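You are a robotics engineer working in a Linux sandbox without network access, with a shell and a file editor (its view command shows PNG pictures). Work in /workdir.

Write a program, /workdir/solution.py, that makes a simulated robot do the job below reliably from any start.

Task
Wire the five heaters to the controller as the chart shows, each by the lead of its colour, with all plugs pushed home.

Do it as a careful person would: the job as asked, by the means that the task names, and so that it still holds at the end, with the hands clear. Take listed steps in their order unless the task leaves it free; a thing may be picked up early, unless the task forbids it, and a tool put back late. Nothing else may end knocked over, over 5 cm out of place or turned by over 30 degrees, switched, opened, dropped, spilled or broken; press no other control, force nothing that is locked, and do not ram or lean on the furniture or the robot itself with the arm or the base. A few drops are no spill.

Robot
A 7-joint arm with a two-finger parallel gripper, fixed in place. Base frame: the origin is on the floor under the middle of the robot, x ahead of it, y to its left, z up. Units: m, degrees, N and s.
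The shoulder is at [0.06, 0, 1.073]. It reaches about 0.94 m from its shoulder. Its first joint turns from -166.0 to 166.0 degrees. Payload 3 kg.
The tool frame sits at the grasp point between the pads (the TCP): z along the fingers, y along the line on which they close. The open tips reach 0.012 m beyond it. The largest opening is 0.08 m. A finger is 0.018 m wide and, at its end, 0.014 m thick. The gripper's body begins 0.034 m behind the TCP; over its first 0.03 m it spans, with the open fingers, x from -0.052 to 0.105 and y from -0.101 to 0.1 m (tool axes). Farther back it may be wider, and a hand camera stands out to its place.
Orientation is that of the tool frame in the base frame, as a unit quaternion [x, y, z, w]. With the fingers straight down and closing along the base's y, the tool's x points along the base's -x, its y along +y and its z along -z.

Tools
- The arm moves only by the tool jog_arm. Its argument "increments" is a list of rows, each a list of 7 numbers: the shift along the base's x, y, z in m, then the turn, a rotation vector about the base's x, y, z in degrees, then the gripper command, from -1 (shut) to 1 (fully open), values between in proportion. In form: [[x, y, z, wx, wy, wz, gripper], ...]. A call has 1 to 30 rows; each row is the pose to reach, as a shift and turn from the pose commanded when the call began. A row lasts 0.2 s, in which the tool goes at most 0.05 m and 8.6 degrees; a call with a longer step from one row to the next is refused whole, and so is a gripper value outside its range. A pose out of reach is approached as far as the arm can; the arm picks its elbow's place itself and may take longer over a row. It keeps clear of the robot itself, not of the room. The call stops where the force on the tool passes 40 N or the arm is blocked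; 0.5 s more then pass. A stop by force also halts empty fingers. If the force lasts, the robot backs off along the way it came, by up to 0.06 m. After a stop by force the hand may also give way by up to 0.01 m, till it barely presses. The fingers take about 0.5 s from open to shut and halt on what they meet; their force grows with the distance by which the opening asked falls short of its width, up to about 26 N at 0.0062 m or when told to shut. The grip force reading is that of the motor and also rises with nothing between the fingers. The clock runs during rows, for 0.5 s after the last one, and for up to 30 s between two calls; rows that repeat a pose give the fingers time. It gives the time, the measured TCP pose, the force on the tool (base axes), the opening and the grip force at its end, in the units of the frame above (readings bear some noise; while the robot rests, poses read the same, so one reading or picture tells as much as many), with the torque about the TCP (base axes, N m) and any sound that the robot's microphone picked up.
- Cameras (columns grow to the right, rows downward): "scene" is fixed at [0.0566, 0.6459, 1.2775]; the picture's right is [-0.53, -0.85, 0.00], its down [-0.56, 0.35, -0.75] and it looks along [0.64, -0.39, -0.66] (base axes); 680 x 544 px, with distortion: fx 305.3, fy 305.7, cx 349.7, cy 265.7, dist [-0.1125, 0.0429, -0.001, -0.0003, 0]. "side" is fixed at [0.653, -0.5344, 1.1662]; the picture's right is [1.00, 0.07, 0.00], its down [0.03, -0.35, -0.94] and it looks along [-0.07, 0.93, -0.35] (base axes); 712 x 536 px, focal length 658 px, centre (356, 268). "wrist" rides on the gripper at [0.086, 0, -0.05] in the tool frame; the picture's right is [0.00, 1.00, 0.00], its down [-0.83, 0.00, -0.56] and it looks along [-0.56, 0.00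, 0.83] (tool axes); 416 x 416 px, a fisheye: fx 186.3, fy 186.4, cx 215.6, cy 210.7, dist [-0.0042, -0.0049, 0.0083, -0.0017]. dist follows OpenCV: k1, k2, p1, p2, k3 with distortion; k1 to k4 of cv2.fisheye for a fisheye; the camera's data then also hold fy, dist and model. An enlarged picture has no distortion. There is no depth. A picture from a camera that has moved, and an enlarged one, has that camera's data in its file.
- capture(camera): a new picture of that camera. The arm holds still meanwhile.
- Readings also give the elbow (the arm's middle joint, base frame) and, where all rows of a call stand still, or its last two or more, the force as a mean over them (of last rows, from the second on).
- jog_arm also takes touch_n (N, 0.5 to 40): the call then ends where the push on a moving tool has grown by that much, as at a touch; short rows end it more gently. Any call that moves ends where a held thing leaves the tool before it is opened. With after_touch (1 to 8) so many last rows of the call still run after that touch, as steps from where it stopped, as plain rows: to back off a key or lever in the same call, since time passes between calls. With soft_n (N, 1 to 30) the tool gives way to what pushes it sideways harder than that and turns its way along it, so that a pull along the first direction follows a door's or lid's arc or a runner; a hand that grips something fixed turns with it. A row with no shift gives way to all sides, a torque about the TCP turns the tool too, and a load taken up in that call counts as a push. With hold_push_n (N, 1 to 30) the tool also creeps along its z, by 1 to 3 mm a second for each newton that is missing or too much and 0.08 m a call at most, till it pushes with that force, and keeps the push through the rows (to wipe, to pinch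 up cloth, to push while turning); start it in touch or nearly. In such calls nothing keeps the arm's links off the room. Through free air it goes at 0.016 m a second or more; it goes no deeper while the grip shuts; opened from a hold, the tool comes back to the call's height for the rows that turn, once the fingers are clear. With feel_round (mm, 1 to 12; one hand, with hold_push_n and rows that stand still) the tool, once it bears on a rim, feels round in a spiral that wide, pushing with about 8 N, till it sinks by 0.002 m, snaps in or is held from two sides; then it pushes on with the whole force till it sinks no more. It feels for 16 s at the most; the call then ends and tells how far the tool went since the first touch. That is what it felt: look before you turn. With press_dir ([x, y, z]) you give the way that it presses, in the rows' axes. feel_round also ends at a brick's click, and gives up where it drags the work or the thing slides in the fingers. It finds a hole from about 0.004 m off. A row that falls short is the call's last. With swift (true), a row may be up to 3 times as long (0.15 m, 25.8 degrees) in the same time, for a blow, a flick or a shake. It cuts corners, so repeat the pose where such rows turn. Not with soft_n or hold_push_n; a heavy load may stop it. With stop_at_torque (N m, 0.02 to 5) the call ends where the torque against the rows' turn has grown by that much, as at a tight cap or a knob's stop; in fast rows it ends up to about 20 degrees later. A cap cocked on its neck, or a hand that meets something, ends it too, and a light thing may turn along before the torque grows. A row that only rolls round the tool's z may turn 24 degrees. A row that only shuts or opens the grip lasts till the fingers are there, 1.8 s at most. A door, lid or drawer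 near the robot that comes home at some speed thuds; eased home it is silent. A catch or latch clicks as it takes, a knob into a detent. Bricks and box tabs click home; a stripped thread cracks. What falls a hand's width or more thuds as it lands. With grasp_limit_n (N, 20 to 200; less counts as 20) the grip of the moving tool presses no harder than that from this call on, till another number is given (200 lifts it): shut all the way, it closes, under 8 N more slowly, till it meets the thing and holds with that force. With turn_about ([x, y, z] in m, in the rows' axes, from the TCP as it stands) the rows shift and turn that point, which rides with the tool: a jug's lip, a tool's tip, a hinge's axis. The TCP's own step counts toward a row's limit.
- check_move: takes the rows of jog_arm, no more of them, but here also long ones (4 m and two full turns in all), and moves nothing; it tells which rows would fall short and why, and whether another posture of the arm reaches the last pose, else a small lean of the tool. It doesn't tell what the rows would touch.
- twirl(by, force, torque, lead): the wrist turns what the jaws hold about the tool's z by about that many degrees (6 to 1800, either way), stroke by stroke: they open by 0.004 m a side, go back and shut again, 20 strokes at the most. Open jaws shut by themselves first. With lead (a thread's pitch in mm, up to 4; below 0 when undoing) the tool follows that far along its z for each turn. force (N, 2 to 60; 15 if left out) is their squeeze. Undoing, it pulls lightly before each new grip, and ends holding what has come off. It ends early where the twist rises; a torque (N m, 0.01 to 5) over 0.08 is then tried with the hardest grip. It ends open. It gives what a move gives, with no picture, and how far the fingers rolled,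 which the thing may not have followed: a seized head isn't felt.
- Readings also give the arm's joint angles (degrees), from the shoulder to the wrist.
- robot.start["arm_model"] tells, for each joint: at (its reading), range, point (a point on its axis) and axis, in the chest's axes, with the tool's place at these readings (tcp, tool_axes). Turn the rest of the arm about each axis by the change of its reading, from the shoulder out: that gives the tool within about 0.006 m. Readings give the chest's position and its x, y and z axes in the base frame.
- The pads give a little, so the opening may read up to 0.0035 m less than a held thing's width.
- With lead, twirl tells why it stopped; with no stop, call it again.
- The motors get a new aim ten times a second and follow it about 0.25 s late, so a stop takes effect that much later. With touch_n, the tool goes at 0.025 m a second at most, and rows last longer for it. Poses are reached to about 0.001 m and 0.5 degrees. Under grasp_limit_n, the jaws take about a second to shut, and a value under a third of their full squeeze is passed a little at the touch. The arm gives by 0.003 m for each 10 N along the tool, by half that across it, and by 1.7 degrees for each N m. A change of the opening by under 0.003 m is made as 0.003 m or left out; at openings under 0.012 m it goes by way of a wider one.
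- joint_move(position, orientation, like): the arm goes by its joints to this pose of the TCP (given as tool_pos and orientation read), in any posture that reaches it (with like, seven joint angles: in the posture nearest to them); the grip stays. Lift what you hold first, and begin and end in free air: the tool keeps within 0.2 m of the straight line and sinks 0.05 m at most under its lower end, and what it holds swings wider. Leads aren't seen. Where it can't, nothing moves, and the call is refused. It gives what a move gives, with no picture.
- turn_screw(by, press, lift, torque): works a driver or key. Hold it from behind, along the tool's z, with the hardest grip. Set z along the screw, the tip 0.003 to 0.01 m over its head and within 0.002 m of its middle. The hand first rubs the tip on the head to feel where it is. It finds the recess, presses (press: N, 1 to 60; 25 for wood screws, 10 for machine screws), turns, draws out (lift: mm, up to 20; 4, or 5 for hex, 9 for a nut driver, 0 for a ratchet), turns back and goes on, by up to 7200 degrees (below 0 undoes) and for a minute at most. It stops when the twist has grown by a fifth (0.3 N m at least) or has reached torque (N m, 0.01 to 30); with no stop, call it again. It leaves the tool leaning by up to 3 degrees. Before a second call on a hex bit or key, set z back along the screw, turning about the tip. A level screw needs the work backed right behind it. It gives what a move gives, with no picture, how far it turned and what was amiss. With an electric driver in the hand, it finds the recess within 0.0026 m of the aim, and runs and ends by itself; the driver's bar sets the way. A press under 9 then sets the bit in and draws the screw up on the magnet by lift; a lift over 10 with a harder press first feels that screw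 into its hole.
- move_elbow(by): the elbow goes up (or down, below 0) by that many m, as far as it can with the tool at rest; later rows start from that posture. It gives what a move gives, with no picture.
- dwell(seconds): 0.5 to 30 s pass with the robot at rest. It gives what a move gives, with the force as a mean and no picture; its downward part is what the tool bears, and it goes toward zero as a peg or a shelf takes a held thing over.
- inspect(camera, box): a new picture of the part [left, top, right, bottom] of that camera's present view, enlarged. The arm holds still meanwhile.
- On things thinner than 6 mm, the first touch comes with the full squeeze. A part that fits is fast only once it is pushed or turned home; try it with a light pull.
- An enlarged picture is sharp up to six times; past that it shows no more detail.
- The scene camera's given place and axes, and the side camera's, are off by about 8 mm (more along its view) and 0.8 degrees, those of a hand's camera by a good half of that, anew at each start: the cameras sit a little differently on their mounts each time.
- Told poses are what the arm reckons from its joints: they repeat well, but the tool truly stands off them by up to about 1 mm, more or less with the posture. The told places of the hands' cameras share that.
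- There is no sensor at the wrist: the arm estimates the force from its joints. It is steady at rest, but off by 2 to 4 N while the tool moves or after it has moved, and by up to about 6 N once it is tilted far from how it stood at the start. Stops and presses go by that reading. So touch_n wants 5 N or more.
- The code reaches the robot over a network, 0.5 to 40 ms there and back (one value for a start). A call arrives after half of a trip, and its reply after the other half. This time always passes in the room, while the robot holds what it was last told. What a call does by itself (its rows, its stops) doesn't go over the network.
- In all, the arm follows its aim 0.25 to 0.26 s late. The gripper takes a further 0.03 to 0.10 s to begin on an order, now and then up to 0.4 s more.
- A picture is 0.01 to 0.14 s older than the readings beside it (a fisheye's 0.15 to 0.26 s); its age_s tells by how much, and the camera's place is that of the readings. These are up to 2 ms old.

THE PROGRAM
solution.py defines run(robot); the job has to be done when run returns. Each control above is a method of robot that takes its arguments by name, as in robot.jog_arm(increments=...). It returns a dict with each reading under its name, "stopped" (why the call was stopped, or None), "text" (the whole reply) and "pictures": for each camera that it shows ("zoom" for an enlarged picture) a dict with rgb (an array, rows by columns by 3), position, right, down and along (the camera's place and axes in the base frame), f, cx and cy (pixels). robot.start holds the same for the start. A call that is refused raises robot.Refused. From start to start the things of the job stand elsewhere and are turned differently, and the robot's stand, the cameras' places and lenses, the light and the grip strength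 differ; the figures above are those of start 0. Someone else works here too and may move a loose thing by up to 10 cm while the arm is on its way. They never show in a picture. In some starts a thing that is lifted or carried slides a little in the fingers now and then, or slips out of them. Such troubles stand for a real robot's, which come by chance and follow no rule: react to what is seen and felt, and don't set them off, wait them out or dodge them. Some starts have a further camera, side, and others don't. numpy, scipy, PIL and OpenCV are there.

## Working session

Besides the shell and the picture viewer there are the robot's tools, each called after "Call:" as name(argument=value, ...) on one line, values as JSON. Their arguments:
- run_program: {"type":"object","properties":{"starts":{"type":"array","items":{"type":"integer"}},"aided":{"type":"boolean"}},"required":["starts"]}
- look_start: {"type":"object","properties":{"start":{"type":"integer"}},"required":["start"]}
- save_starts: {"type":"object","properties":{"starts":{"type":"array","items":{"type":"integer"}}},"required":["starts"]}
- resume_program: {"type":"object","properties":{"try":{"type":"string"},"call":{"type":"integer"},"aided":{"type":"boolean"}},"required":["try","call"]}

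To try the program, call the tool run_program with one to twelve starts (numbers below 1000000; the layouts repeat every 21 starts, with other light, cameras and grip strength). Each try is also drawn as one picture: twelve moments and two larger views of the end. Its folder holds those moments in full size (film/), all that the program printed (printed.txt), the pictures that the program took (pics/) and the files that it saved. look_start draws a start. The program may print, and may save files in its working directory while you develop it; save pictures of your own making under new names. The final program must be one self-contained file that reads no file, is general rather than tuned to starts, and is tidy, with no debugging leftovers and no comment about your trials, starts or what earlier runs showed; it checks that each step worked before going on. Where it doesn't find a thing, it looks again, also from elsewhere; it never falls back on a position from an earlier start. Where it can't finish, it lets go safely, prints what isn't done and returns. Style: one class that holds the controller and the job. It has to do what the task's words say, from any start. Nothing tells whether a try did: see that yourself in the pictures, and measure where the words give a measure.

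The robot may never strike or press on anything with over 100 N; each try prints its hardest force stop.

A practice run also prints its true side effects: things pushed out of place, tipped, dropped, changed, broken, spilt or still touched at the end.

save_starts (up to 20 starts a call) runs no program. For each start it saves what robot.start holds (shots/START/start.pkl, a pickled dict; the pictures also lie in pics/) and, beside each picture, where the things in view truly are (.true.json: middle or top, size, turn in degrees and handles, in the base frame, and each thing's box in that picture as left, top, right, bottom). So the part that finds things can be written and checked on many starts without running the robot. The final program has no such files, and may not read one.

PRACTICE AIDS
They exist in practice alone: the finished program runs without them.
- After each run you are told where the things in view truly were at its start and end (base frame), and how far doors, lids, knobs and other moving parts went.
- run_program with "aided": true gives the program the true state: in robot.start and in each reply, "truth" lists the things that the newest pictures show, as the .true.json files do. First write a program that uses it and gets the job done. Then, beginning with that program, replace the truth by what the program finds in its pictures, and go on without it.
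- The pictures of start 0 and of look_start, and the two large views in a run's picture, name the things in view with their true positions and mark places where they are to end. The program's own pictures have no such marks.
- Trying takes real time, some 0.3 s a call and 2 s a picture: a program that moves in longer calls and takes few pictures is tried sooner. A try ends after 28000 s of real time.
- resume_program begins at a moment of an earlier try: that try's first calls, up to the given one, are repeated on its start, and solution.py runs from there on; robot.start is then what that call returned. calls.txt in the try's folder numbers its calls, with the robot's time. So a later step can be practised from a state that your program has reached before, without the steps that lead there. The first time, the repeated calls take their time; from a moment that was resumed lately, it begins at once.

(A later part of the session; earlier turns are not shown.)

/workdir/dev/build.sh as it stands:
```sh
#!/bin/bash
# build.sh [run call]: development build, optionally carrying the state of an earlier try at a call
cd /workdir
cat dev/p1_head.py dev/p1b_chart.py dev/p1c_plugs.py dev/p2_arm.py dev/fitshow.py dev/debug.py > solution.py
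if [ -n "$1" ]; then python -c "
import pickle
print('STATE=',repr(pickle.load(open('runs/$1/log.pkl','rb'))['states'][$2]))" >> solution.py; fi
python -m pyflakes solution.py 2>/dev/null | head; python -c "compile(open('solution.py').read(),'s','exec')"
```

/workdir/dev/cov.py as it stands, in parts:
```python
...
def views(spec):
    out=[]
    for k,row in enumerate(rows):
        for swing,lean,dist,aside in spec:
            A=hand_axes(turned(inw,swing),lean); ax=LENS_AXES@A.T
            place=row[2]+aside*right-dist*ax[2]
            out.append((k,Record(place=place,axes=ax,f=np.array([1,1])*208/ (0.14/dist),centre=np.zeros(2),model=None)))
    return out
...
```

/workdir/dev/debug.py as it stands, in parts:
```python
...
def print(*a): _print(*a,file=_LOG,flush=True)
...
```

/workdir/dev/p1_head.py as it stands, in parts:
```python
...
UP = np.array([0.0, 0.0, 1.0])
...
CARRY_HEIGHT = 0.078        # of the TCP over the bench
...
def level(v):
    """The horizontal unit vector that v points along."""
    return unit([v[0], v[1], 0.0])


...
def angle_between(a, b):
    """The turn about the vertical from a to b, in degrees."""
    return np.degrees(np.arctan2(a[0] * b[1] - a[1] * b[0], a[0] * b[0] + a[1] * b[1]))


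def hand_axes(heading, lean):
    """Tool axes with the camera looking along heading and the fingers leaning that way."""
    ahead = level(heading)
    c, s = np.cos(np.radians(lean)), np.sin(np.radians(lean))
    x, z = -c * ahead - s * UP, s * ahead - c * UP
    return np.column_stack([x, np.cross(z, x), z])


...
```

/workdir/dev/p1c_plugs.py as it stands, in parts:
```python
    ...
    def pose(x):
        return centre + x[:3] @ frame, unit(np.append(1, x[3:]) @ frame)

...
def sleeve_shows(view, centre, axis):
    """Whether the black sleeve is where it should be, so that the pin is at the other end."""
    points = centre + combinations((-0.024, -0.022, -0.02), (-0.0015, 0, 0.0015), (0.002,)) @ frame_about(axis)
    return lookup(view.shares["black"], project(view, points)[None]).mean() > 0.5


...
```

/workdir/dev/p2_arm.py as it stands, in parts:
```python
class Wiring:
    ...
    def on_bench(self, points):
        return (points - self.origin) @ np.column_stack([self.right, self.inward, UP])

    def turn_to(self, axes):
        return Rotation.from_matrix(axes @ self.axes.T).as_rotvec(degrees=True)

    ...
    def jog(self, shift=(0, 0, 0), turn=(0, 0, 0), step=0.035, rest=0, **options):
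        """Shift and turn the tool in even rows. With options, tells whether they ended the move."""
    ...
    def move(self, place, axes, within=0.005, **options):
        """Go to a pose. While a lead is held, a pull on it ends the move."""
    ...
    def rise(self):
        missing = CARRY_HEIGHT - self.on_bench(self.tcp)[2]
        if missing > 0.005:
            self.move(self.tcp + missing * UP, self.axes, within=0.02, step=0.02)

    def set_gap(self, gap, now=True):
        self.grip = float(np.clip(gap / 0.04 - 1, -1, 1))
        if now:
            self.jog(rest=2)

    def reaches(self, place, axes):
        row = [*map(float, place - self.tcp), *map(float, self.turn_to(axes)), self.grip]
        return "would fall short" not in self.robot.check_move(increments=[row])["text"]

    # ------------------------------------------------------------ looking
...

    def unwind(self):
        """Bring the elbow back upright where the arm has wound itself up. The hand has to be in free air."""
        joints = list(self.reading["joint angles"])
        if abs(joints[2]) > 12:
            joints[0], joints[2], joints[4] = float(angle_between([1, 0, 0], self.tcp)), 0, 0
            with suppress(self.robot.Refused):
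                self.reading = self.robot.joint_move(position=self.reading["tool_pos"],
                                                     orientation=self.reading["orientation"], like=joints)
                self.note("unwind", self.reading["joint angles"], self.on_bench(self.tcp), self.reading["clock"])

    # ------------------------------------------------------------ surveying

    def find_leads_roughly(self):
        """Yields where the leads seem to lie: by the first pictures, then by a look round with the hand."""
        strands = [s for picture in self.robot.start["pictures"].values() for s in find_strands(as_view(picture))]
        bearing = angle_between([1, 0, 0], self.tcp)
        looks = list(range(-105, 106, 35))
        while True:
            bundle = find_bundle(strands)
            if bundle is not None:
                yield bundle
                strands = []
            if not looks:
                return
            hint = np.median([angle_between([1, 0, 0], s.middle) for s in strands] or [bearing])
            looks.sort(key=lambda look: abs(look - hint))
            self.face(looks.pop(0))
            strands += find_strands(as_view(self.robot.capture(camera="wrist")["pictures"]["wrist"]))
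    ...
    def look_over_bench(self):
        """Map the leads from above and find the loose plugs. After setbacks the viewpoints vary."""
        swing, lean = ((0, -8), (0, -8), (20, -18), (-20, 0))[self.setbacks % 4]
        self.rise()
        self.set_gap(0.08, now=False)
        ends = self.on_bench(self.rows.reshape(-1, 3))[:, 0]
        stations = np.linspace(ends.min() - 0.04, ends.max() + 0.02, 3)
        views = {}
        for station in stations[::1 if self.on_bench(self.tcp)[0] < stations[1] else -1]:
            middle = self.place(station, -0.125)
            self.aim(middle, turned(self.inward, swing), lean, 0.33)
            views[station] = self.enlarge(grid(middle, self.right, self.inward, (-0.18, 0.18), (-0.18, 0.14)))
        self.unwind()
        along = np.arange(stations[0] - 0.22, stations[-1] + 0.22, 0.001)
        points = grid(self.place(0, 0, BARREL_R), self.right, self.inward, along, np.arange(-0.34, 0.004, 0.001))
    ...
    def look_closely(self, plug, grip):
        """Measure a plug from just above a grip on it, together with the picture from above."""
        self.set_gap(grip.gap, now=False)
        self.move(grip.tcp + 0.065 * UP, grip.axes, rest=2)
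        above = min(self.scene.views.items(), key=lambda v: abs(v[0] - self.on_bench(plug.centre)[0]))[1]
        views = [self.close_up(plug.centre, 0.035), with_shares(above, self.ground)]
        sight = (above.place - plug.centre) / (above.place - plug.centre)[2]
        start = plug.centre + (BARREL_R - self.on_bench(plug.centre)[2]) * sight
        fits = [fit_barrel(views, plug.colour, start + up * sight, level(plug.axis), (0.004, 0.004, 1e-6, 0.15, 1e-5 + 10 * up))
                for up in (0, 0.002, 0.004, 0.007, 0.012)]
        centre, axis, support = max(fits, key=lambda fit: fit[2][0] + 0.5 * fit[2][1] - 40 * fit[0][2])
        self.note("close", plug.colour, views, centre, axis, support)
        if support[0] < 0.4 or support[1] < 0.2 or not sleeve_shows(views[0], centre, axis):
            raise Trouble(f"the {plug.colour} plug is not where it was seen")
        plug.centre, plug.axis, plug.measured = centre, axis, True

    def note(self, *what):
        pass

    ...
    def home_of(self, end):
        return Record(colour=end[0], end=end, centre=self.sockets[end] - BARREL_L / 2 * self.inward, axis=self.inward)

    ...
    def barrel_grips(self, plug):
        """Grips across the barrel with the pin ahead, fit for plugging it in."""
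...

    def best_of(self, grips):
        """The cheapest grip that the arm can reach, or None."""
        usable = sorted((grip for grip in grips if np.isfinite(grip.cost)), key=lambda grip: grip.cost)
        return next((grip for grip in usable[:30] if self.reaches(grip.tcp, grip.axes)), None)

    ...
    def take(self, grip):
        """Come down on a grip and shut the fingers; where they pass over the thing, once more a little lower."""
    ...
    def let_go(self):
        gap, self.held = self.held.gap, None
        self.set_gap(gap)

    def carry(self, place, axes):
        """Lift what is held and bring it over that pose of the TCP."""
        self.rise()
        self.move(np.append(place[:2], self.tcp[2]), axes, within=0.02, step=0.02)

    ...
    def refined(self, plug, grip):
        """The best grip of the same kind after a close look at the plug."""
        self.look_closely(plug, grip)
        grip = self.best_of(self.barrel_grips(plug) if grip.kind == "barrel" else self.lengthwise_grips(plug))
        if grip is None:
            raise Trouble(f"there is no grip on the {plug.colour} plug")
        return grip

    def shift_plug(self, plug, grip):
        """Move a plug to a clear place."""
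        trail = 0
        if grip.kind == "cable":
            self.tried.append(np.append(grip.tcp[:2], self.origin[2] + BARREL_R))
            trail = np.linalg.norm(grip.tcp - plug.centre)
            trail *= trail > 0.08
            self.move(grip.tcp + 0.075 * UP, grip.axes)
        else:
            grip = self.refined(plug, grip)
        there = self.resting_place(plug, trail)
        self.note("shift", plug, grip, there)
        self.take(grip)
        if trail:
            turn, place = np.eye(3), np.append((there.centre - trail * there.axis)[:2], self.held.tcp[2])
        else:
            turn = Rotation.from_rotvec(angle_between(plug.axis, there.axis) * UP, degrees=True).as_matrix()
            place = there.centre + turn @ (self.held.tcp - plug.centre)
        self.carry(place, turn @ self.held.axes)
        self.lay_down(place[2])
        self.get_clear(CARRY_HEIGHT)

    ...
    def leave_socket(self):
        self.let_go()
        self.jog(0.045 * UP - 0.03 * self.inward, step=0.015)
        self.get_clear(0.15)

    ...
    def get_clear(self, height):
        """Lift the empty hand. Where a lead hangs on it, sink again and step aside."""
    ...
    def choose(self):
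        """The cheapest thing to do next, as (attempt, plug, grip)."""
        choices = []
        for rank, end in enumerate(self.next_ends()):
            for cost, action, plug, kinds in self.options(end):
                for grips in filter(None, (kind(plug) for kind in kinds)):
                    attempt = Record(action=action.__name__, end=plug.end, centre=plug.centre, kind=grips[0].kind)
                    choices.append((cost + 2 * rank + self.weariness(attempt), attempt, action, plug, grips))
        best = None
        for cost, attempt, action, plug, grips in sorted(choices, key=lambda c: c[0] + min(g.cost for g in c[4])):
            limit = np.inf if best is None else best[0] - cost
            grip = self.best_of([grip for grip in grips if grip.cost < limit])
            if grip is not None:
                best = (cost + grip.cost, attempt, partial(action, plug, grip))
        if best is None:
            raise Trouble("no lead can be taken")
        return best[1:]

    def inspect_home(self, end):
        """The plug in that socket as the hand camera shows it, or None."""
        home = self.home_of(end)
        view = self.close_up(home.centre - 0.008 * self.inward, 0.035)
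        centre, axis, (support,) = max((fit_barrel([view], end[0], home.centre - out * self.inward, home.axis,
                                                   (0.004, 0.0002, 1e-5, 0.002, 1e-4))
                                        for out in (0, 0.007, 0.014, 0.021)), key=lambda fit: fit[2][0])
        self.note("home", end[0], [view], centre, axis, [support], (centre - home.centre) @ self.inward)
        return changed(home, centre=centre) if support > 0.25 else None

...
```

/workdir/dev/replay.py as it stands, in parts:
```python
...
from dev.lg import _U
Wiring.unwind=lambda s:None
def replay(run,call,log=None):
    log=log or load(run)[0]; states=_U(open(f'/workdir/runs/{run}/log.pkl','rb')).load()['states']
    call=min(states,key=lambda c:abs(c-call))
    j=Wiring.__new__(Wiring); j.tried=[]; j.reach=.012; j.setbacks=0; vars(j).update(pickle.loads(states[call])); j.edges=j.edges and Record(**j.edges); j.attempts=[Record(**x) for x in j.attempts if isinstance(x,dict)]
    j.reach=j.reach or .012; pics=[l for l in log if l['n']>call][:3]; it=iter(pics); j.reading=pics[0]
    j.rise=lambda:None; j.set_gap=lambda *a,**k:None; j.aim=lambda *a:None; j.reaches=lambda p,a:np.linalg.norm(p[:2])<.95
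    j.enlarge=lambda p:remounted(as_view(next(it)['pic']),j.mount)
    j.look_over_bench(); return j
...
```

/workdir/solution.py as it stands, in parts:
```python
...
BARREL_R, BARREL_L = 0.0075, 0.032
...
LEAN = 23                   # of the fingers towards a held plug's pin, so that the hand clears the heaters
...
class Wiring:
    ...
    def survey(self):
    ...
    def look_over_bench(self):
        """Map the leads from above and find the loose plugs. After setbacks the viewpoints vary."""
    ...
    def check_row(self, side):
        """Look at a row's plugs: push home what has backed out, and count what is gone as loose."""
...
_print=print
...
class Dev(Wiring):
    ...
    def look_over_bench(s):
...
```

```bash
cd /workdir && python - <<'EOF'
p='dev/p2_arm.py'; s=open(p).read()
def rep(a,b):
    global s
    assert s.count(a)==1,(a,s.count(a)); s=s.replace(a,b)
old=s[s.index('    def unwind(self):'):s.index('    # ------------------------------------------------------------ surveying')]
rep(old,'''    def unwind(self):
        """Where the elbow has swung aside or the wrist has flipped, go to a plain posture high over the bench."""
        joints = self.reading["joint angles"]
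        if abs(joints[2]) < 12 and abs(joints[4]) < 45:
            return
        for _ in range(12):     # at a joint's limit each call gains only a little
            if self.on_bench(self.tcp)[2] > 0.14 or self.jog(0.06 * UP, touch_n=9):
                break
        right, inward, up = self.on_bench(self.tcp)
        place, axes = self.place(right, min(inward, -0.12), max(up, 0.22)), hand_axes(self.inward, -8)
        like = [angle_between([1, 0, 0], place), 20, 0, 110, 0, 55, angle_between(self.inward, place)]
        if up > CARRY_HEIGHT:
            with suppress(self.robot.Refused):
                self.reading = self.robot.joint_move(position=place.tolist(), like=[float(q) for q in like],
                                                     orientation=Rotation.from_matrix(axes).as_quat().tolist())
                self.settled = False
                self.note("unwind", self.reading["joint angles"], self.on_bench(self.tcp), self.reading["clock"])

    def approach(self, place, axes):
        """Cross the bench at the present height, and only then lean the hand and come down to a pose."""
        over = self.place(self.on_bench(place)[0], *self.on_bench(self.tcp)[1:])
        if np.linalg.norm(over - self.tcp) > 0.1:
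            self.move(over, self.axes, within=np.inf)
            self.unwind()
        self.move(place, axes, rest=2)

''')
rep("""        self.move(grip.tcp + 0.065 * UP, grip.axes, rest=2)
""","""        self.approach(grip.tcp + 0.065 * UP, grip.axes)
""")
rep("            self.move(grip.tcp + 0.075 * UP, grip.axes)\n","            self.approach(grip.tcp + 0.075 * UP, grip.axes)\n")
rep("        if support[0] < 0.4 or support[1] < 0.2 or not sleeve_shows(views[0], centre, axis):\n",
    "        if support[0] < max(0.25, 0.5 - 0.5 * support[1]) or not sleeve_shows(views[0], centre, axis):\n")
rep('''    def reaches(self, place, axes):
        row = [*map(float, place - self.tcp), *map(float, self.turn_to(axes)), self.grip]
        return "would fall short" not in self.robot.check_move(increments=[row])["text"]
''','''    def reaches(self, place, axes, spare):
        """Whether the arm gets to a pose, and that much further from the robot."""
        rows = [[*map(float, place + beyond * level(place) - self.tcp), *map(float, self.turn_to(axes)), self.grip]
                for beyond in (0, spare)]
        return "would fall short" not in self.robot.check_move(increments=rows)["text"]
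''')
rep('''    def best_of(self, grips):''','''    def best_of(self, grips, spare=0.0):''')
rep("if self.reaches(grip.tcp, grip.axes)), None)","if self.reaches(grip.tcp, grip.axes, spare)), None)")
rep("self.best_of([grip for grip in grips if grip.cost < limit])","self.best_of([grip for grip in grips if grip.cost < limit], spare=0.015)")
rep('''        swing, lean = ((0, -8), (0, -8), (20, -18), (-20, 0))[self.setbacks % 4]
        self.rise()
''','''        swing, lean = ((0, -8), (0, -8), (20, -18), (-20, 0))[self.setbacks % 4]
        if self.setbacks:
            self.unwind()
        self.rise()
''')
open(p,'w').write(s)
EOF
sed -i 's/j.reaches=lambda p,a:/j.reaches=lambda p,a,s:/; s/^Wiring.unwind=lambda s:None/Wiring.unwind=lambda s:None; Wiring.approach=lambda *a:None/' dev/replay.py
grep -hoE 'q\[[^]]*\]' runs/02[678]_*/log.txt | tr -d 'q[],' | awk '{a=($5<0?-$5:$5); h[int(a/20)]++} END{for(k=0;k<9;k++) printf "%d:%d ",k*20,h[k]; print ""}'; for r in runs/02[678]_*; do n=$(grep -hoE 'q\[[^]]*\]' $r/log.txt | tr -d 'q[],' | awk '($5>80||$5<-80){n++} END{print n+0}'); [ $n -gt 0 ] && echo $r $n; done; dev/build.sh 028_start69 274
```

```text
0:6007 20:1409 40:390 60:149 80:22 100:6 120:5 140:4 160:209 
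runs/026_start29 1
runs/026_start40 2
runs/027_start47 8
runs/027_start50 1
runs/028_start67 4
runs/028_start69 223
```

Call:
resume_program(try="028_start69", call=274)

```text
start 69: the program ran to its end; ended at 789 s after 170 calls; force stops 0; side effects: none; picture: runs/029_start69/film.png
truly, at the start (base frame, m): red lead middle [0.522, 0.175, 0.733]; red plug middle [0.313, 0.382, 0.737], turned -131.0 degrees; red plug middle [0.733, -0.029, 0.737], turned 46.0 degrees; yellow lead middle [0.467, 0.247, 0.733]; yellow plug middle [0.225, 0.413, 0.737], turned -129.0 degrees; yellow plug middle [0.71, 0.081, 0.737], turned -128.0 degrees; blue lead middle [0.571, 0.077, 0.733]; blue plug middle [0.358, 0.28, 0.737], turned 48.0 degrees; blue plug middle [0.784, -0.126, 0.737], turned 49.0 degrees; green lead middle [0.584, 0.293, 0.733]; green plug middle [0.365, 0.489, 0.737], turned 48.0 degrees; green plug middle [0.801, 0.095, 0.737], turned -133.0 degrees; black lead middle [0.629, 0.177, 0.733]; black plug middle [0.397, 0.356, 0.737], turned -128.0 degrees; black plug middle [0.864, 0.0, 0.737], turned 53.0 degrees; scrap tray middle [0.106, 0.54, 0.745], turned -45.0 degrees
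truly, at the end (base frame, m): red lead middle [0.531, 0.243, 0.742]; red plug middle [0.478, 0.471, 0.766], turned -44.0 degrees; red plug middle [0.742, 0.207, 0.76], turned 158.0 degrees; yellow lead middle [0.555, 0.223, 0.744]; yellow plug middle [0.513, 0.435, 0.766], turned -42.0 degrees; yellow plug middle [0.783, 0.166, 0.76], turned -45.0 degrees; blue lead middle [0.515, 0.219, 0.744]; blue plug middle [0.549, 0.4, 0.766], turned -44.0 degrees; blue plug middle [0.701, 0.248, 0.76], turned -47.0 degrees; green lead middle [0.634, 0.158, 0.744]; green plug middle [0.584, 0.365, 0.766], turned -41.0 degrees; green plug middle [0.865, 0.084, 0.76], turned -44.0 degrees; black lead middle [0.626, 0.161, 0.741]; black plug middle [0.619, 0.329, 0.766], turned 134.0 degrees; black plug middle [0.824, 0.125, 0.76], turned -44.0 degrees
real 354 cpu 18 seated 10 ['2:arm fell short', '84:L-bla1']
```

```bash
cd /workdir && head -24 runs/029_start69/log.txt | cut -c1-200; grep -n -B3 -A3 -E 'q\[[-0-9]+, [-0-9]+, [-0-9]+, [0-9]+, -?(1[0-9][0-9]|[89][0-9]),' runs/027_start47/log.txt | cut -c1-160 | head -40
```

```text
=== look from call 0 seated 6
   #1 t503.5 d[0.0, 0.0, 9.7] w[0, 0, 0]  p[-165.0, -149.4, 77.7] F[0, -3, 0] g0.0418 q[48, 38, 13, 105, 163, -33, -156] 
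   #2 t504.7 d[25.7, -43.3, 156.8] w[-10, 9, -3]  p[-165.0, -149.4, 77.8] F[0, -3, -1] g0.0799 q[48, 38, 13, 105, 163, -33, -156] 
Trying again: the arm fell short.
   #3 t505.8 d[0.0, 0.0, 82.2] w[0, 0, 0] {'touch_n': 9} p[-165.6, -151.1, 86.0] F[0, 0, -1] g0.0799 q[48, 37, 14, 106, 163, -33, -156] 
=== look from call 3 seated 6
   #4 t506.7 d[0.0, 0.0, 60.0] w[0, 0, 0] {'touch_n': 9} p[-165.1, -152.0, 94.7] F[-2, -1, -1] g0.0799 q[48, 35, 14, 107, 163, -33, -156] 
   #5 t507.6 d[0.0, 0.0, 60.0] w[0, 0, 0] {'touch_n': 9} p[-164.2, -153.2, 103.1] F[0, -1, -1] g0.0799 q[48, 34, 14, 108, 163, -33, -155] 
   #6 t508.4 d[0.0, 0.0, 60.0] w[0, 0, 0] {'touch_n': 9} p[-163.8, -154.9, 111.7] F[1, -2, -1] g0.0799 q[47, 32, 15, 109, 163, -33, -155] 
   #7 t509.3 d[0.0, 0.0, 60.0] w[0, 0, 0] {'touch_n': 9} p[-163.9, -155.7, 120.7] F[-1, -1, 0] g0.0799 q[46, 31, 16, 110, 163, -33, -155] 
   #8 t510.2 d[0.0, 0.0, 60.0] w[0, 0, 0] {'touch_n': 9} p[-163.3, -157.1, 129.3] F[-1, -3, -1] g0.0799 q[46, 30, 16, 111, 163, -33, -156] 
   #9 t511.1 d[0.0, 0.0, 60.0] w[0, 0, 0] {'touch_n': 9} p[-162.8, -158.1, 138.1] F[0, -3, -1] g0.0799 q[45, 28, 17, 111, 164, -33, -156] 
   #10 t511.9 d[0.0, 0.0, 60.0] w[0, 0, 0] {'touch_n': 9} p[-162.6, -159.8, 146.1] F[0, -2, -1] g0.0799 q[45, 27, 17, 112, 164, -33, -155] 
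unwind 11 [59.5, 2.8, -2.9, 133.2, 2.0, 51.8, 10.2] [-0.1625 -0.1591  0.2203] 516.7
   #12 t518.0 d[23.1, -33.7, 14.2] w[0, 0, 0]  p[-139.3, -193.7, 234.4] F[2, 1, -3] g0.0799 q[58, -4, -3, 140, 1, 53, 9] 
   #14 t520.8 d[302.9, 0.9, 0.1] w[0, 0, 0]  p[163.9, -192.8, 234.0] F[-1, -2, -1] g0.0799 q[39, 3, -20, 131, -3, 53, -25] 
   #16 t523.5 d[302.7, 0.0, 0.5] w[0, 0, 0]  p[466.1, -193.1, 234.8] F[-2, -1, -2] g0.0799 q[15, 36, -24, 86, 8, 66, -54] 
unwind 18 [1.7, 33.7, -6.8, 85.6, -2.5, 66.0, -48.3] [ 0.4664 -0.1926  0.2348] 524.8
plugs red0 [-142, -183, 7] 100 | yellow0 [-168, -147, 7] 90 | green1 [487, -129, 7] -100 | black1 [494, -68, 7] -85
choose plug_in yellow 0 barrel cost 0.12 next [('yellow', 0), ('black', 1)]
   #20 t530.8 d[-630.9, 0.0, 0.0] w[0, 0, 0]  p[-165.2, -193.0, 235.1] F[0, -2, 1] g0.0281 q[35, -4, 22, 139, 4, 53, 10] 
unwind 21 [48.1, -3.7, 9.7, 138.8, 2.8, 52.7, 10.8] [-0.1653 -0.1933  0.2347] 532.0
   #22 t535.6 d[0.8, 46.4, -152.9] w[34, 0, 88]  p[-164.8, -146.7, 82.1] F[-1, -1, 1] g0.0281 q[37, 22, 17, 136, 41, 26, -120] 
close 23 yellow at [-167.2 -147.1    7.5] yaw 92.5 pitch 0.0 sup [0.82 0.82] sleeve True
147-   #164 t302.6 d[-0.2, -0.6, -3.1] w[0, 0, 0] {'touch_n': 6} p[-87.4, -27.8, 25.4] F[-1, 1, -1] g0.042 q[49, 42, 1, 115, -65, 3, 69] 
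148-   #165 t303.9 d[0.0, 0.0, 0.0] w[0, 0, 0]  p[-87.4, -27.9, 25.3] F[0, 1, 0] g0.0306 q[48, 42, 2, 115, -65, 3, 68] 
149-   #166 t306.5 d[0.0, 0.0, 52.7] w[0, 0, 0] {'touch_n': 14} p[-87.4, -28.2, 77.6] F[1, 1, 0] g0.0306 q[42, 34, 10, 120, -58, 8, 60] 
150:   #167 t313.9 d[20.0, -170.6, 0.0] w[0, 0, 0] {'touch_n': 14} p[-67.2, -198.2, 78.1] F[0, 0, -1] g0.0306 q[46, 19, 3, 140, -115, 3, 118] 
151:   #168 t317.2 d[0.0, 0.0, -52.7] w[0, 0, 0] {'touch_n': 6} p[-67.3, -198.2, 25.9] F[0, 1, 0] g0.0306 q[21, 32, 28, 137, -123, 16, 118] 
152:   #169 t318.5 d[0.0, 0.0, 0.0] w[0, 0, 0]  p[-67.3, -198.2, 25.4] F[0, 1, 0] g0.0417 q[21, 32, 28, 137, -123, 16, 118] 
153:   #170 t321.1 d[0.0, 0.0, 52.6] w[0, 0, 0] {'touch_n': 9} p[-67.9, -198.9, 77.8] F[-1, 1, -1] g0.0417 q[18, 22, 31, 142, -110, 11, 107] 
154-=== look from call 170 seated 3
155-   #171 t323.4 d[-71.7, 6.2, 156.7] w[-21, 21, 0]  p[-138.9, -192.9, 234.6] F[-1, 0, -1] g0.0798 q[-4, -1, 70, 134, 4, 53, 18] 
156-   #173 t326.1 d[302.5, 0.1, -0.1] w[0, 0, 0]  p[163.4, -192.2, 234.4] F[0, 0, 1] g0.0798 q[-20, -4, 50, 137, 1, 53, -16] 
--
281-   #295 t544.0 d[541.8, -30.3, -153.3] w[6, -33, -68]  p[401.6, -224.3, 81.1] F[-2, 1, 1] g0.0279 q[4, 26, -6, 131, -69, 7, 92] 
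282-close 296 black at [ 403.2 -222.     7.5] yaw -66.6 pitch -0.0 sup [0.76 0.86] sleeve True
283-grip 297 black1 [403, -222, 7] -67 gap 0.028 cost 0.12 up 8.6
284:   #298 t545.8 d[-1.1, 1.1, -41.0] w[0, 0, 4]  p[400.0, -222.6, 40.1] F[-2, 2, 3] g0.0279 q[8, 33, -11, 125, -84, 2, 105] 
285:   #299 t547.5 d[0.4, -0.6, -20.0] w[0, 0, 0] {'touch_n': 6} p[400.8, -223.1, 20.0] F[-2, -1, 2] g0.0279 q[9, 37, -12, 122, -91, 1, 113] 
286:   #300 t548.8 d[-0.3, -0.1, -3.9] w[0, 0, 0] {'touch_n': 6} p[400.6, -223.5, 16.1] F[-1, 1, 0] g0.0279 q[9, 37, -12, 122, -90, 1, 112] 
287:   #301 t550.1 d[0.0, 0.0, 0.0] w[0, 0, 0]  p[400.6, -223.5, 16.2] F[0, 1, 0] g0.0138 q[9, 37, -12, 122, -90, 1, 112] 
288-   #302 t553.1 d[0.0, 0.0, 61.8] w[0, 0, 0] {'touch_n': 14} p[400.2, -223.9, 77.6] F[-2, -1, 0] g0.0138 q[3, 26, -6, 130, -72, 6, 91] 
289-   #303 t557.0 d[-33.6, 78.9, 0.4] w[-6, 29, 65] {'touch_n': 14} p[366.3, -144.3, 78.7] F[0, 1, 0] g0.0138 q[-23, 39, 36, 113, -37, 44, -9] 
290-held 305 black tool [-2.2  1.3 10.9] pitch 67.4 yaw -0.5 sup [0.52] sleeve True
```

```bash
cd /workdir && cat > dev/exp_6.py <<'EOF'

def _run(self):
    self.survey(); self.look_over_bench(); out={}
    self.seated=set(self.sockets)
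    self.press_again=lambda p:None
    for side in (1,0): self.check_row(side)
    for k,n,col,c,ax,sup in self.notes: out.setdefault(col,[]).append(round(float(sup[0]),2))
    _print('left seated',self.seated,{k:v for k,v in out.items() if max(v)>0.08})
Dev.run=_run
EOF
dev/build.sh && cat dev/exp_6.py >> solution.py
```

```text
(no output)
```

Call:
run_program(starts=[82,76,29,64], aided=true)

```text
start 82: the program ran to its end; ended at 81 s after 84 calls; force stops 0; side effects: none; picture: runs/030_start82/film.png
truly, at the start (base frame, m): red lead middle [0.468, 0.388, 0.733]; red plug middle [0.239, 0.572, 0.737], turned -129.0 degrees; red plug middle [0.697, 0.203, 0.737], turned 49.0 degrees; yellow lead middle [0.542, 0.269, 0.733]; yellow plug middle [0.334, 0.476, 0.737], turned -137.0 degrees; yellow plug middle [0.75, 0.061, 0.737], turned -151.0 degrees; blue lead middle [0.552, 0.157, 0.733]; blue plug middle [0.351, 0.371, 0.737], turned 44.0 degrees; blue plug middle [0.754, -0.058, 0.737], turned 46.0 degrees; green lead middle [0.568, 0.34, 0.733]; green plug middle [0.341, 0.528, 0.737], turned 49.0 degrees; green plug middle [0.791, 0.15, 0.737], turned -134.0 degrees; black lead middle [0.64, 0.287, 0.733]; black plug middle [0.442, 0.504, 0.737], turned -138.0 degrees; black plug middle [0.841, 0.073, 0.737], turned 44.0 degrees
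truly, at the end (base frame, m): red lead middle [0.468, 0.388, 0.733]; red plug middle [0.239, 0.572, 0.737], turned -129.0 degrees; red plug middle [0.697, 0.203, 0.737], turned 49.0 degrees; yellow lead middle [0.542, 0.269, 0.733]; yellow plug middle [0.334, 0.476, 0.737], turned -137.0 degrees; yellow plug middle [0.75, 0.061, 0.737], turned -151.0 degrees; blue lead middle [0.552, 0.157, 0.733]; blue plug middle [0.351, 0.371, 0.737], turned 44.0 degrees; blue plug middle [0.754, -0.058, 0.737], turned 46.0 degrees; green lead middle [0.568, 0.34, 0.733]; green plug middle [0.341, 0.528, 0.737], turned 49.0 degrees; green plug middle [0.791, 0.15, 0.737], turned -134.0 degrees; black lead middle [0.64, 0.287, 0.733]; black plug middle [0.442, 0.504, 0.737], turned -138.0 degrees; black plug middle [0.841, 0.073, 0.737], turned 44.0 degrees; scrap tray middle [0.035, 0.611, 0.745], turned -45.0 degrees
left seated set() {'green': [0.03, 0.18, 0.01, 0.01, 0.05, 0.12], 'black': [0.13, 0.13, 0.13, 0.08, 0.11, 0.21]}
real 101 cpu 18 seated 0 []

start 76: the program ran to its end; ended at 74 s after 79 calls; force stops 0; side effects: none; picture: runs/030_start76/film.png
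truly, at the start (base frame, m): red lead middle [0.445, 0.382, 0.733]; red plug middle [0.238, 0.592, 0.737], turned -136.0 degrees; red plug middle [0.653, 0.175, 0.737], turned 45.0 degrees; yellow lead middle [0.612, 0.407, 0.733]; yellow plug middle [0.382, 0.584, 0.737], turned -137.0 degrees; yellow plug middle [0.846, 0.235, 0.737], turned 42.0 degrees; blue lead middle [0.493, 0.275, 0.733]; blue plug middle [0.282, 0.481, 0.737], turned 47.0 degrees; blue plug middle [0.703, 0.07, 0.737], turned 48.0 degrees; green lead middle [0.605, 0.398, 0.733]; green plug middle [0.408, 0.611, 0.737], turned 50.0 degrees; green plug middle [0.816, 0.201, 0.737], turned -123.0 degrees; black lead middle [0.705, 0.357, 0.733]; black plug middle [0.493, 0.557, 0.737], turned -134.0 degrees; black plug middle [0.897, 0.138, 0.737], turned 42.0 degrees
truly, at the end (base frame, m): red lead middle [0.445, 0.382, 0.733]; red plug middle [0.238, 0.592, 0.737], turned -136.0 degrees; red plug middle [0.653, 0.175, 0.737], turned 45.0 degrees; yellow lead middle [0.612, 0.407, 0.733]; yellow plug middle [0.382, 0.584, 0.737], turned -137.0 degrees; yellow plug middle [0.846, 0.235, 0.737], turned 42.0 degrees; blue lead middle [0.493, 0.275, 0.733]; blue plug middle [0.282, 0.481, 0.737], turned 47.0 degrees; blue plug middle [0.703, 0.07, 0.737], turned 48.0 degrees; green lead middle [0.605, 0.398, 0.733]; green plug middle [0.408, 0.611, 0.737], turned 50.0 degrees; green plug middle [0.816, 0.201, 0.737], turned -123.0 degrees; black lead middle [0.705, 0.357, 0.733]; black plug middle [0.493, 0.557, 0.737], turned -134.0 degrees; black plug middle [0.897, 0.138, 0.737], turned 42.0 degrees; scrap tray middle [0.071, 0.717, 0.745], turned -45.0 degrees
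left seated set() {'green': [0.0, 0.0, 0.0, 0.0, 0.12, 0.14], 'yellow': [0.1, 0.11, 0.12, 0.0, 0.0, 0.0], 'black': [0.13, 0.18, 0.17, 0.14, 0.17, 0.14]}
real 97 cpu 16 seated 0 []

start 29: the program ran to its end; ended at 71 s after 78 calls; force stops 0; side effects: none; picture: runs/030_start29/film.png
truly, at the start (base frame, m): red lead middle [0.68, 0.206, 0.733]; red plug middle [0.494, 0.435, 0.737], turned -141.0 degrees; red plug middle [0.871, -0.017, 0.737], turned 40.0 degrees; yellow lead middle [0.519, 0.339, 0.733]; yellow plug middle [0.344, 0.574, 0.737], turned -144.0 degrees; yellow plug middle [0.695, 0.103, 0.737], turned 64.0 degrees; blue lead middle [0.432, 0.257, 0.733]; blue plug middle [0.239, 0.478, 0.737], turned 42.0 degrees; blue plug middle [0.625, 0.036, 0.737], turned -139.0 degrees; green lead middle [0.569, 0.318, 0.733]; green plug middle [0.341, 0.503, 0.737], turned 50.0 degrees; green plug middle [0.789, 0.124, 0.737], turned -134.0 degrees; black lead middle [0.472, 0.215, 0.733]; black plug middle [0.249, 0.402, 0.737], turned -134.0 degrees; black plug middle [0.702, 0.034, 0.737], turned 51.0 degrees
truly, at the end (base frame, m): red lead middle [0.68, 0.206, 0.733]; red plug middle [0.494, 0.435, 0.737], turned -141.0 degrees; red plug middle [0.871, -0.017, 0.737], turned 40.0 degrees; yellow lead middle [0.519, 0.339, 0.733]; yellow plug middle [0.344, 0.574, 0.737], turned -144.0 degrees; yellow plug middle [0.695, 0.103, 0.737], turned 64.0 degrees; blue lead middle [0.432, 0.257, 0.733]; blue plug middle [0.239, 0.478, 0.737], turned 42.0 degrees; blue plug middle [0.625, 0.036, 0.737], turned -139.0 degrees; green lead middle [0.569, 0.318, 0.733]; green plug middle [0.341, 0.503, 0.737], turned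 50.0 degrees; green plug middle [0.789, 0.124, 0.737], turned -134.0 degrees; black lead middle [0.472, 0.215, 0.733]; black plug middle [0.249, 0.402, 0.737], turned -134.0 degrees; black plug middle [0.702, 0.034, 0.737], turned 51.0 degrees; scrap tray middle [0.071, 0.576, 0.745], turned -45.0 degrees
left seated set() {'yellow': [0.0, 0.0, 0.0, 0.0, 0.17, 0.11], 'green': [0.0, 0.0, 0.0, 0.0, 0.12, 0.14], 'black': [0.08, 0.1, 0.09, 0.08, 0.09, 0.05], 'red': [0.1, 0.12, 0.11, 0.0, 0.0, 0.0]}
real 90 cpu 15 seated 0 []

start 64: the program ran to its end; ended at 75 s after 78 calls; force stops 0; side effects: none; picture: runs/030_start64/film.png
truly, at the start (base frame, m): red lead middle [0.4, 0.295, 0.733]; red plug middle [0.188, 0.499, 0.737], turned -134.0 degrees; red plug middle [0.615, 0.094, 0.737], turned 45.0 degrees; yellow lead middle [0.529, 0.284, 0.733]; yellow plug middle [0.323, 0.494, 0.737], turned -137.0 degrees; yellow plug middle [0.735, 0.075, 0.737], turned 99.0 degrees; blue lead middle [0.45, 0.191, 0.733]; blue plug middle [0.256, 0.412, 0.737], turned 43.0 degrees; blue plug middle [0.644, -0.03, 0.737], turned 44.0 degrees; green lead middle [0.599, 0.302, 0.733]; green plug middle [0.382, 0.5, 0.737], turned 48.0 degrees; green plug middle [0.813, 0.101, 0.737], turned -133.0 degrees; black lead middle [0.475, 0.23, 0.733]; black plug middle [0.279, 0.447, 0.737], turned -138.0 degrees; black plug middle [0.675, 0.016, 0.737], turned 48.0 degrees
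truly, at the end (base frame, m): red lead middle [0.4, 0.295, 0.733]; red plug middle [0.188, 0.499, 0.737], turned -134.0 degrees; red plug middle [0.615, 0.094, 0.737], turned 45.0 degrees; yellow lead middle [0.529, 0.284, 0.733]; yellow plug middle [0.323, 0.494, 0.737], turned -137.0 degrees; yellow plug middle [0.735, 0.075, 0.737], turned 99.0 degrees; blue lead middle [0.45, 0.191, 0.733]; blue plug middle [0.256, 0.412, 0.737], turned 43.0 degrees; blue plug middle [0.644, -0.03, 0.737], turned 44.0 degrees; green lead middle [0.599, 0.302, 0.733]; green plug middle [0.382, 0.5, 0.737], turned 48.0 degrees; green plug middle [0.813, 0.101, 0.737], turned -133.0 degrees; black lead middle [0.475, 0.23, 0.733]; black plug middle [0.279, 0.447, 0.737], turned -138.0 degrees; black plug middle [0.675, 0.016, 0.737], turned 48.0 degrees; scrap tray middle [0.035, 0.611, 0.745], turned -45.0 degrees
left seated set() {'green': [0.12, 0.16, 0.03, 0.1, 0.12, 0.1], 'black': [0.07, 0.08, 0.09, 0.08, 0.09, 0.08]}
real 95 cpu 16 seated 0 []
```

```bash
cd /workdir && grep -h '^home' runs/02[4-9]_*/log.txt | sed -E 's/home [0-9]+ ([a-z]+) .*sup \[([0-9.]+) *\] sleeve ([A-Za-z]+) (.*)/\1 \2 \3 \4/' > /tmp/home.txt; python - <<'EOF'
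import numpy as np
L=[l.split() for l in open('/tmp/home.txt')]
for c in('red','yellow','green','blue','black'):
    r=np.array([(float(l[1]),float(l[3]),l[2]=='True') for l in L if l[0]==c]); print(c,len(r),'sup',np.sort(r[:,0])[:5],'out',np.sort(r[:,1])[[0,1,2,-1]],'sleeve',r[:,2].mean().round(2))
EOF
```

```text
red 64 sup [0.79 0.8  0.8  0.81 0.81] out [-1.  -0.7 -0.5  2. ] sleeve 1.0
yellow 64 sup [0.88 0.88 0.88 0.88 0.89] out [-1.4 -1.1 -0.6  2. ] sleeve 1.0
green 64 sup [0.65 0.67 0.7  0.71 0.72] out [-0.5 -0.2 -0.2  1.8] sleeve 1.0
blue 64 sup [0.73 0.8  0.81 0.81 0.82] out [-0.4 -0.4 -0.3  1.9] sleeve 1.0
black 64 sup [0.52 0.63 0.64 0.64 0.64] out [-4.6 -0.5 -0.5  1.9] sleeve 1.0
```

```bash
cd /workdir && sed -i 's/return changed(home, centre=centre) if support > 0.25 else None/return changed(home, centre=centre) if support > 0.35 else None/' dev/p2_arm.py && cat runs/0[12]*/log.txt | grep -h 'Trying again' | sed -E 's/(red|yellow|green|blue|black) //' | sort | uniq -c | sort -rn | cut -c1-120 | head -20; grep -hoE 'stopped in row [0-9]+: [^;("]*' runs/02[4-9]*/log.txt | sed -E 's/row [0-9]+//; s/[0-9.]+/N/g' | cut -c1-110 | sort | uniq -c | sort -rn | head; grep -hoE "heard: [a-z ,]*" runs/02[4-9]*/log.txt | sort | uniq -c
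cat > dev/exp_7.py <<'EOF'

def _pull(self,end,dist):
    plug=self.home_of(end); axes = hand_axes(self.inward, LEAN)
    grip = Record(kind="barrel", tcp=plug.centre - 0.003 * self.inward + 0.0085 * UP, axes=axes, gap=0.028, width=2 * BARREL_R, depths=[0], early=0.004)
    self.set_gap(grip.gap, now=False); self.rise()
    self.move(grip.tcp + 0.06 * UP - 0.02 * self.inward, axes); self.take(grip)
    for _ in range(4):
        left=self.on_bench(grip.tcp)[1]-dist-self.on_bench(self.tcp)[1]
        if left<-0.002: self.jog(left*self.inward,step=0.002,touch_n=39)
    _print('pulled',end,self.on_bench(self.tcp),self.in_doubt)
    self.leave_socket()
def _hang(self):
    self.look_over_bench()
    for p in sorted(self.scene.plugs,key=lambda p:self.on_bench(p.centre)[1]):
        g=self.best_of(self.barrel_grips(p))
        if g is not None: break
    self.take(self.refined(p,g))
    self.carry(self.place(self.on_bench(p.centre)[0]*0.6+0.07,-0.36,0),self.axes); self.jog(-0.05*UP); self.let_go(); self.get_clear(0.15); _print('hung',p.end)
_step=Dev.step; _done=set()
def _step2(self):
    n=len(self.seated); mode=MODE[round(self.origin[0]*100+self.origin[1]*1000)%1] if False else None
    if n==3 and 3 not in _done: _done.add(3); _pull(self,sorted(self.seated)[0],0.05)
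    if n==5 and 5 not in _done: _done.add(5); _pull(self,sorted(self.seated)[-1],0.012)
    if n==7 and 7 not in _done: _done.add(7); _hang(self)
    return _step(self)
Dev.step=_step2
EOF
dev/build.sh && cat dev/exp_7.py >> solution.py
```

```text
     76 Trying again: the arm fell short.
     28 Trying again: the fingers did not take hold.
     25 Trying again: the plug is not where it was seen.
     25 Trying again: the lead was caught or lost on the way.
     19 Trying again: the plug did not go home.
     17 Trying again: something is under the fingers.
     16 Trying again: the plug sits askew in the fingers.
      9 Trying again: there is no grip on the plug.
      5 Trying again: the plug does not sit right in the fingers.
      3 Trying again: the arm was stopped in row 1: the force on the tool passed its limit at 40 N (the readings are fro
      1 Trying again: there is no grip on the lead.
      1 Trying again: the arm was stopped in row 7: the force on the tool passed its limit at 49 N (the readings are fro
      1 Trying again: the arm was stopped in row 6: the force on the tool passed its limit at 47 N (the readings are fro
      1 Trying again: the arm was stopped in row 5: the force on the tool passed its limit at 51 N (the readings are fro
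      1 Trying again: the arm was stopped in row 5: the force on the tool passed its limit at 43 N (the readings are fro
      1 Trying again: the arm was stopped in row 4: the force on the tool passed its limit at 45 N (the readings are fro
      1 Trying again: the arm was stopped in row 3: the force on the tool passed its limit at 55 N (the readings are fro
    574 stopped in : the force on the tool changed by as much as was asked
    327 stopped in : it sank and bears again, or is held from two sides
      8 stopped in : the force on the tool passed its limit at N N 
      6 stopped in : the held thing left the tool
    319 heard: snap
```

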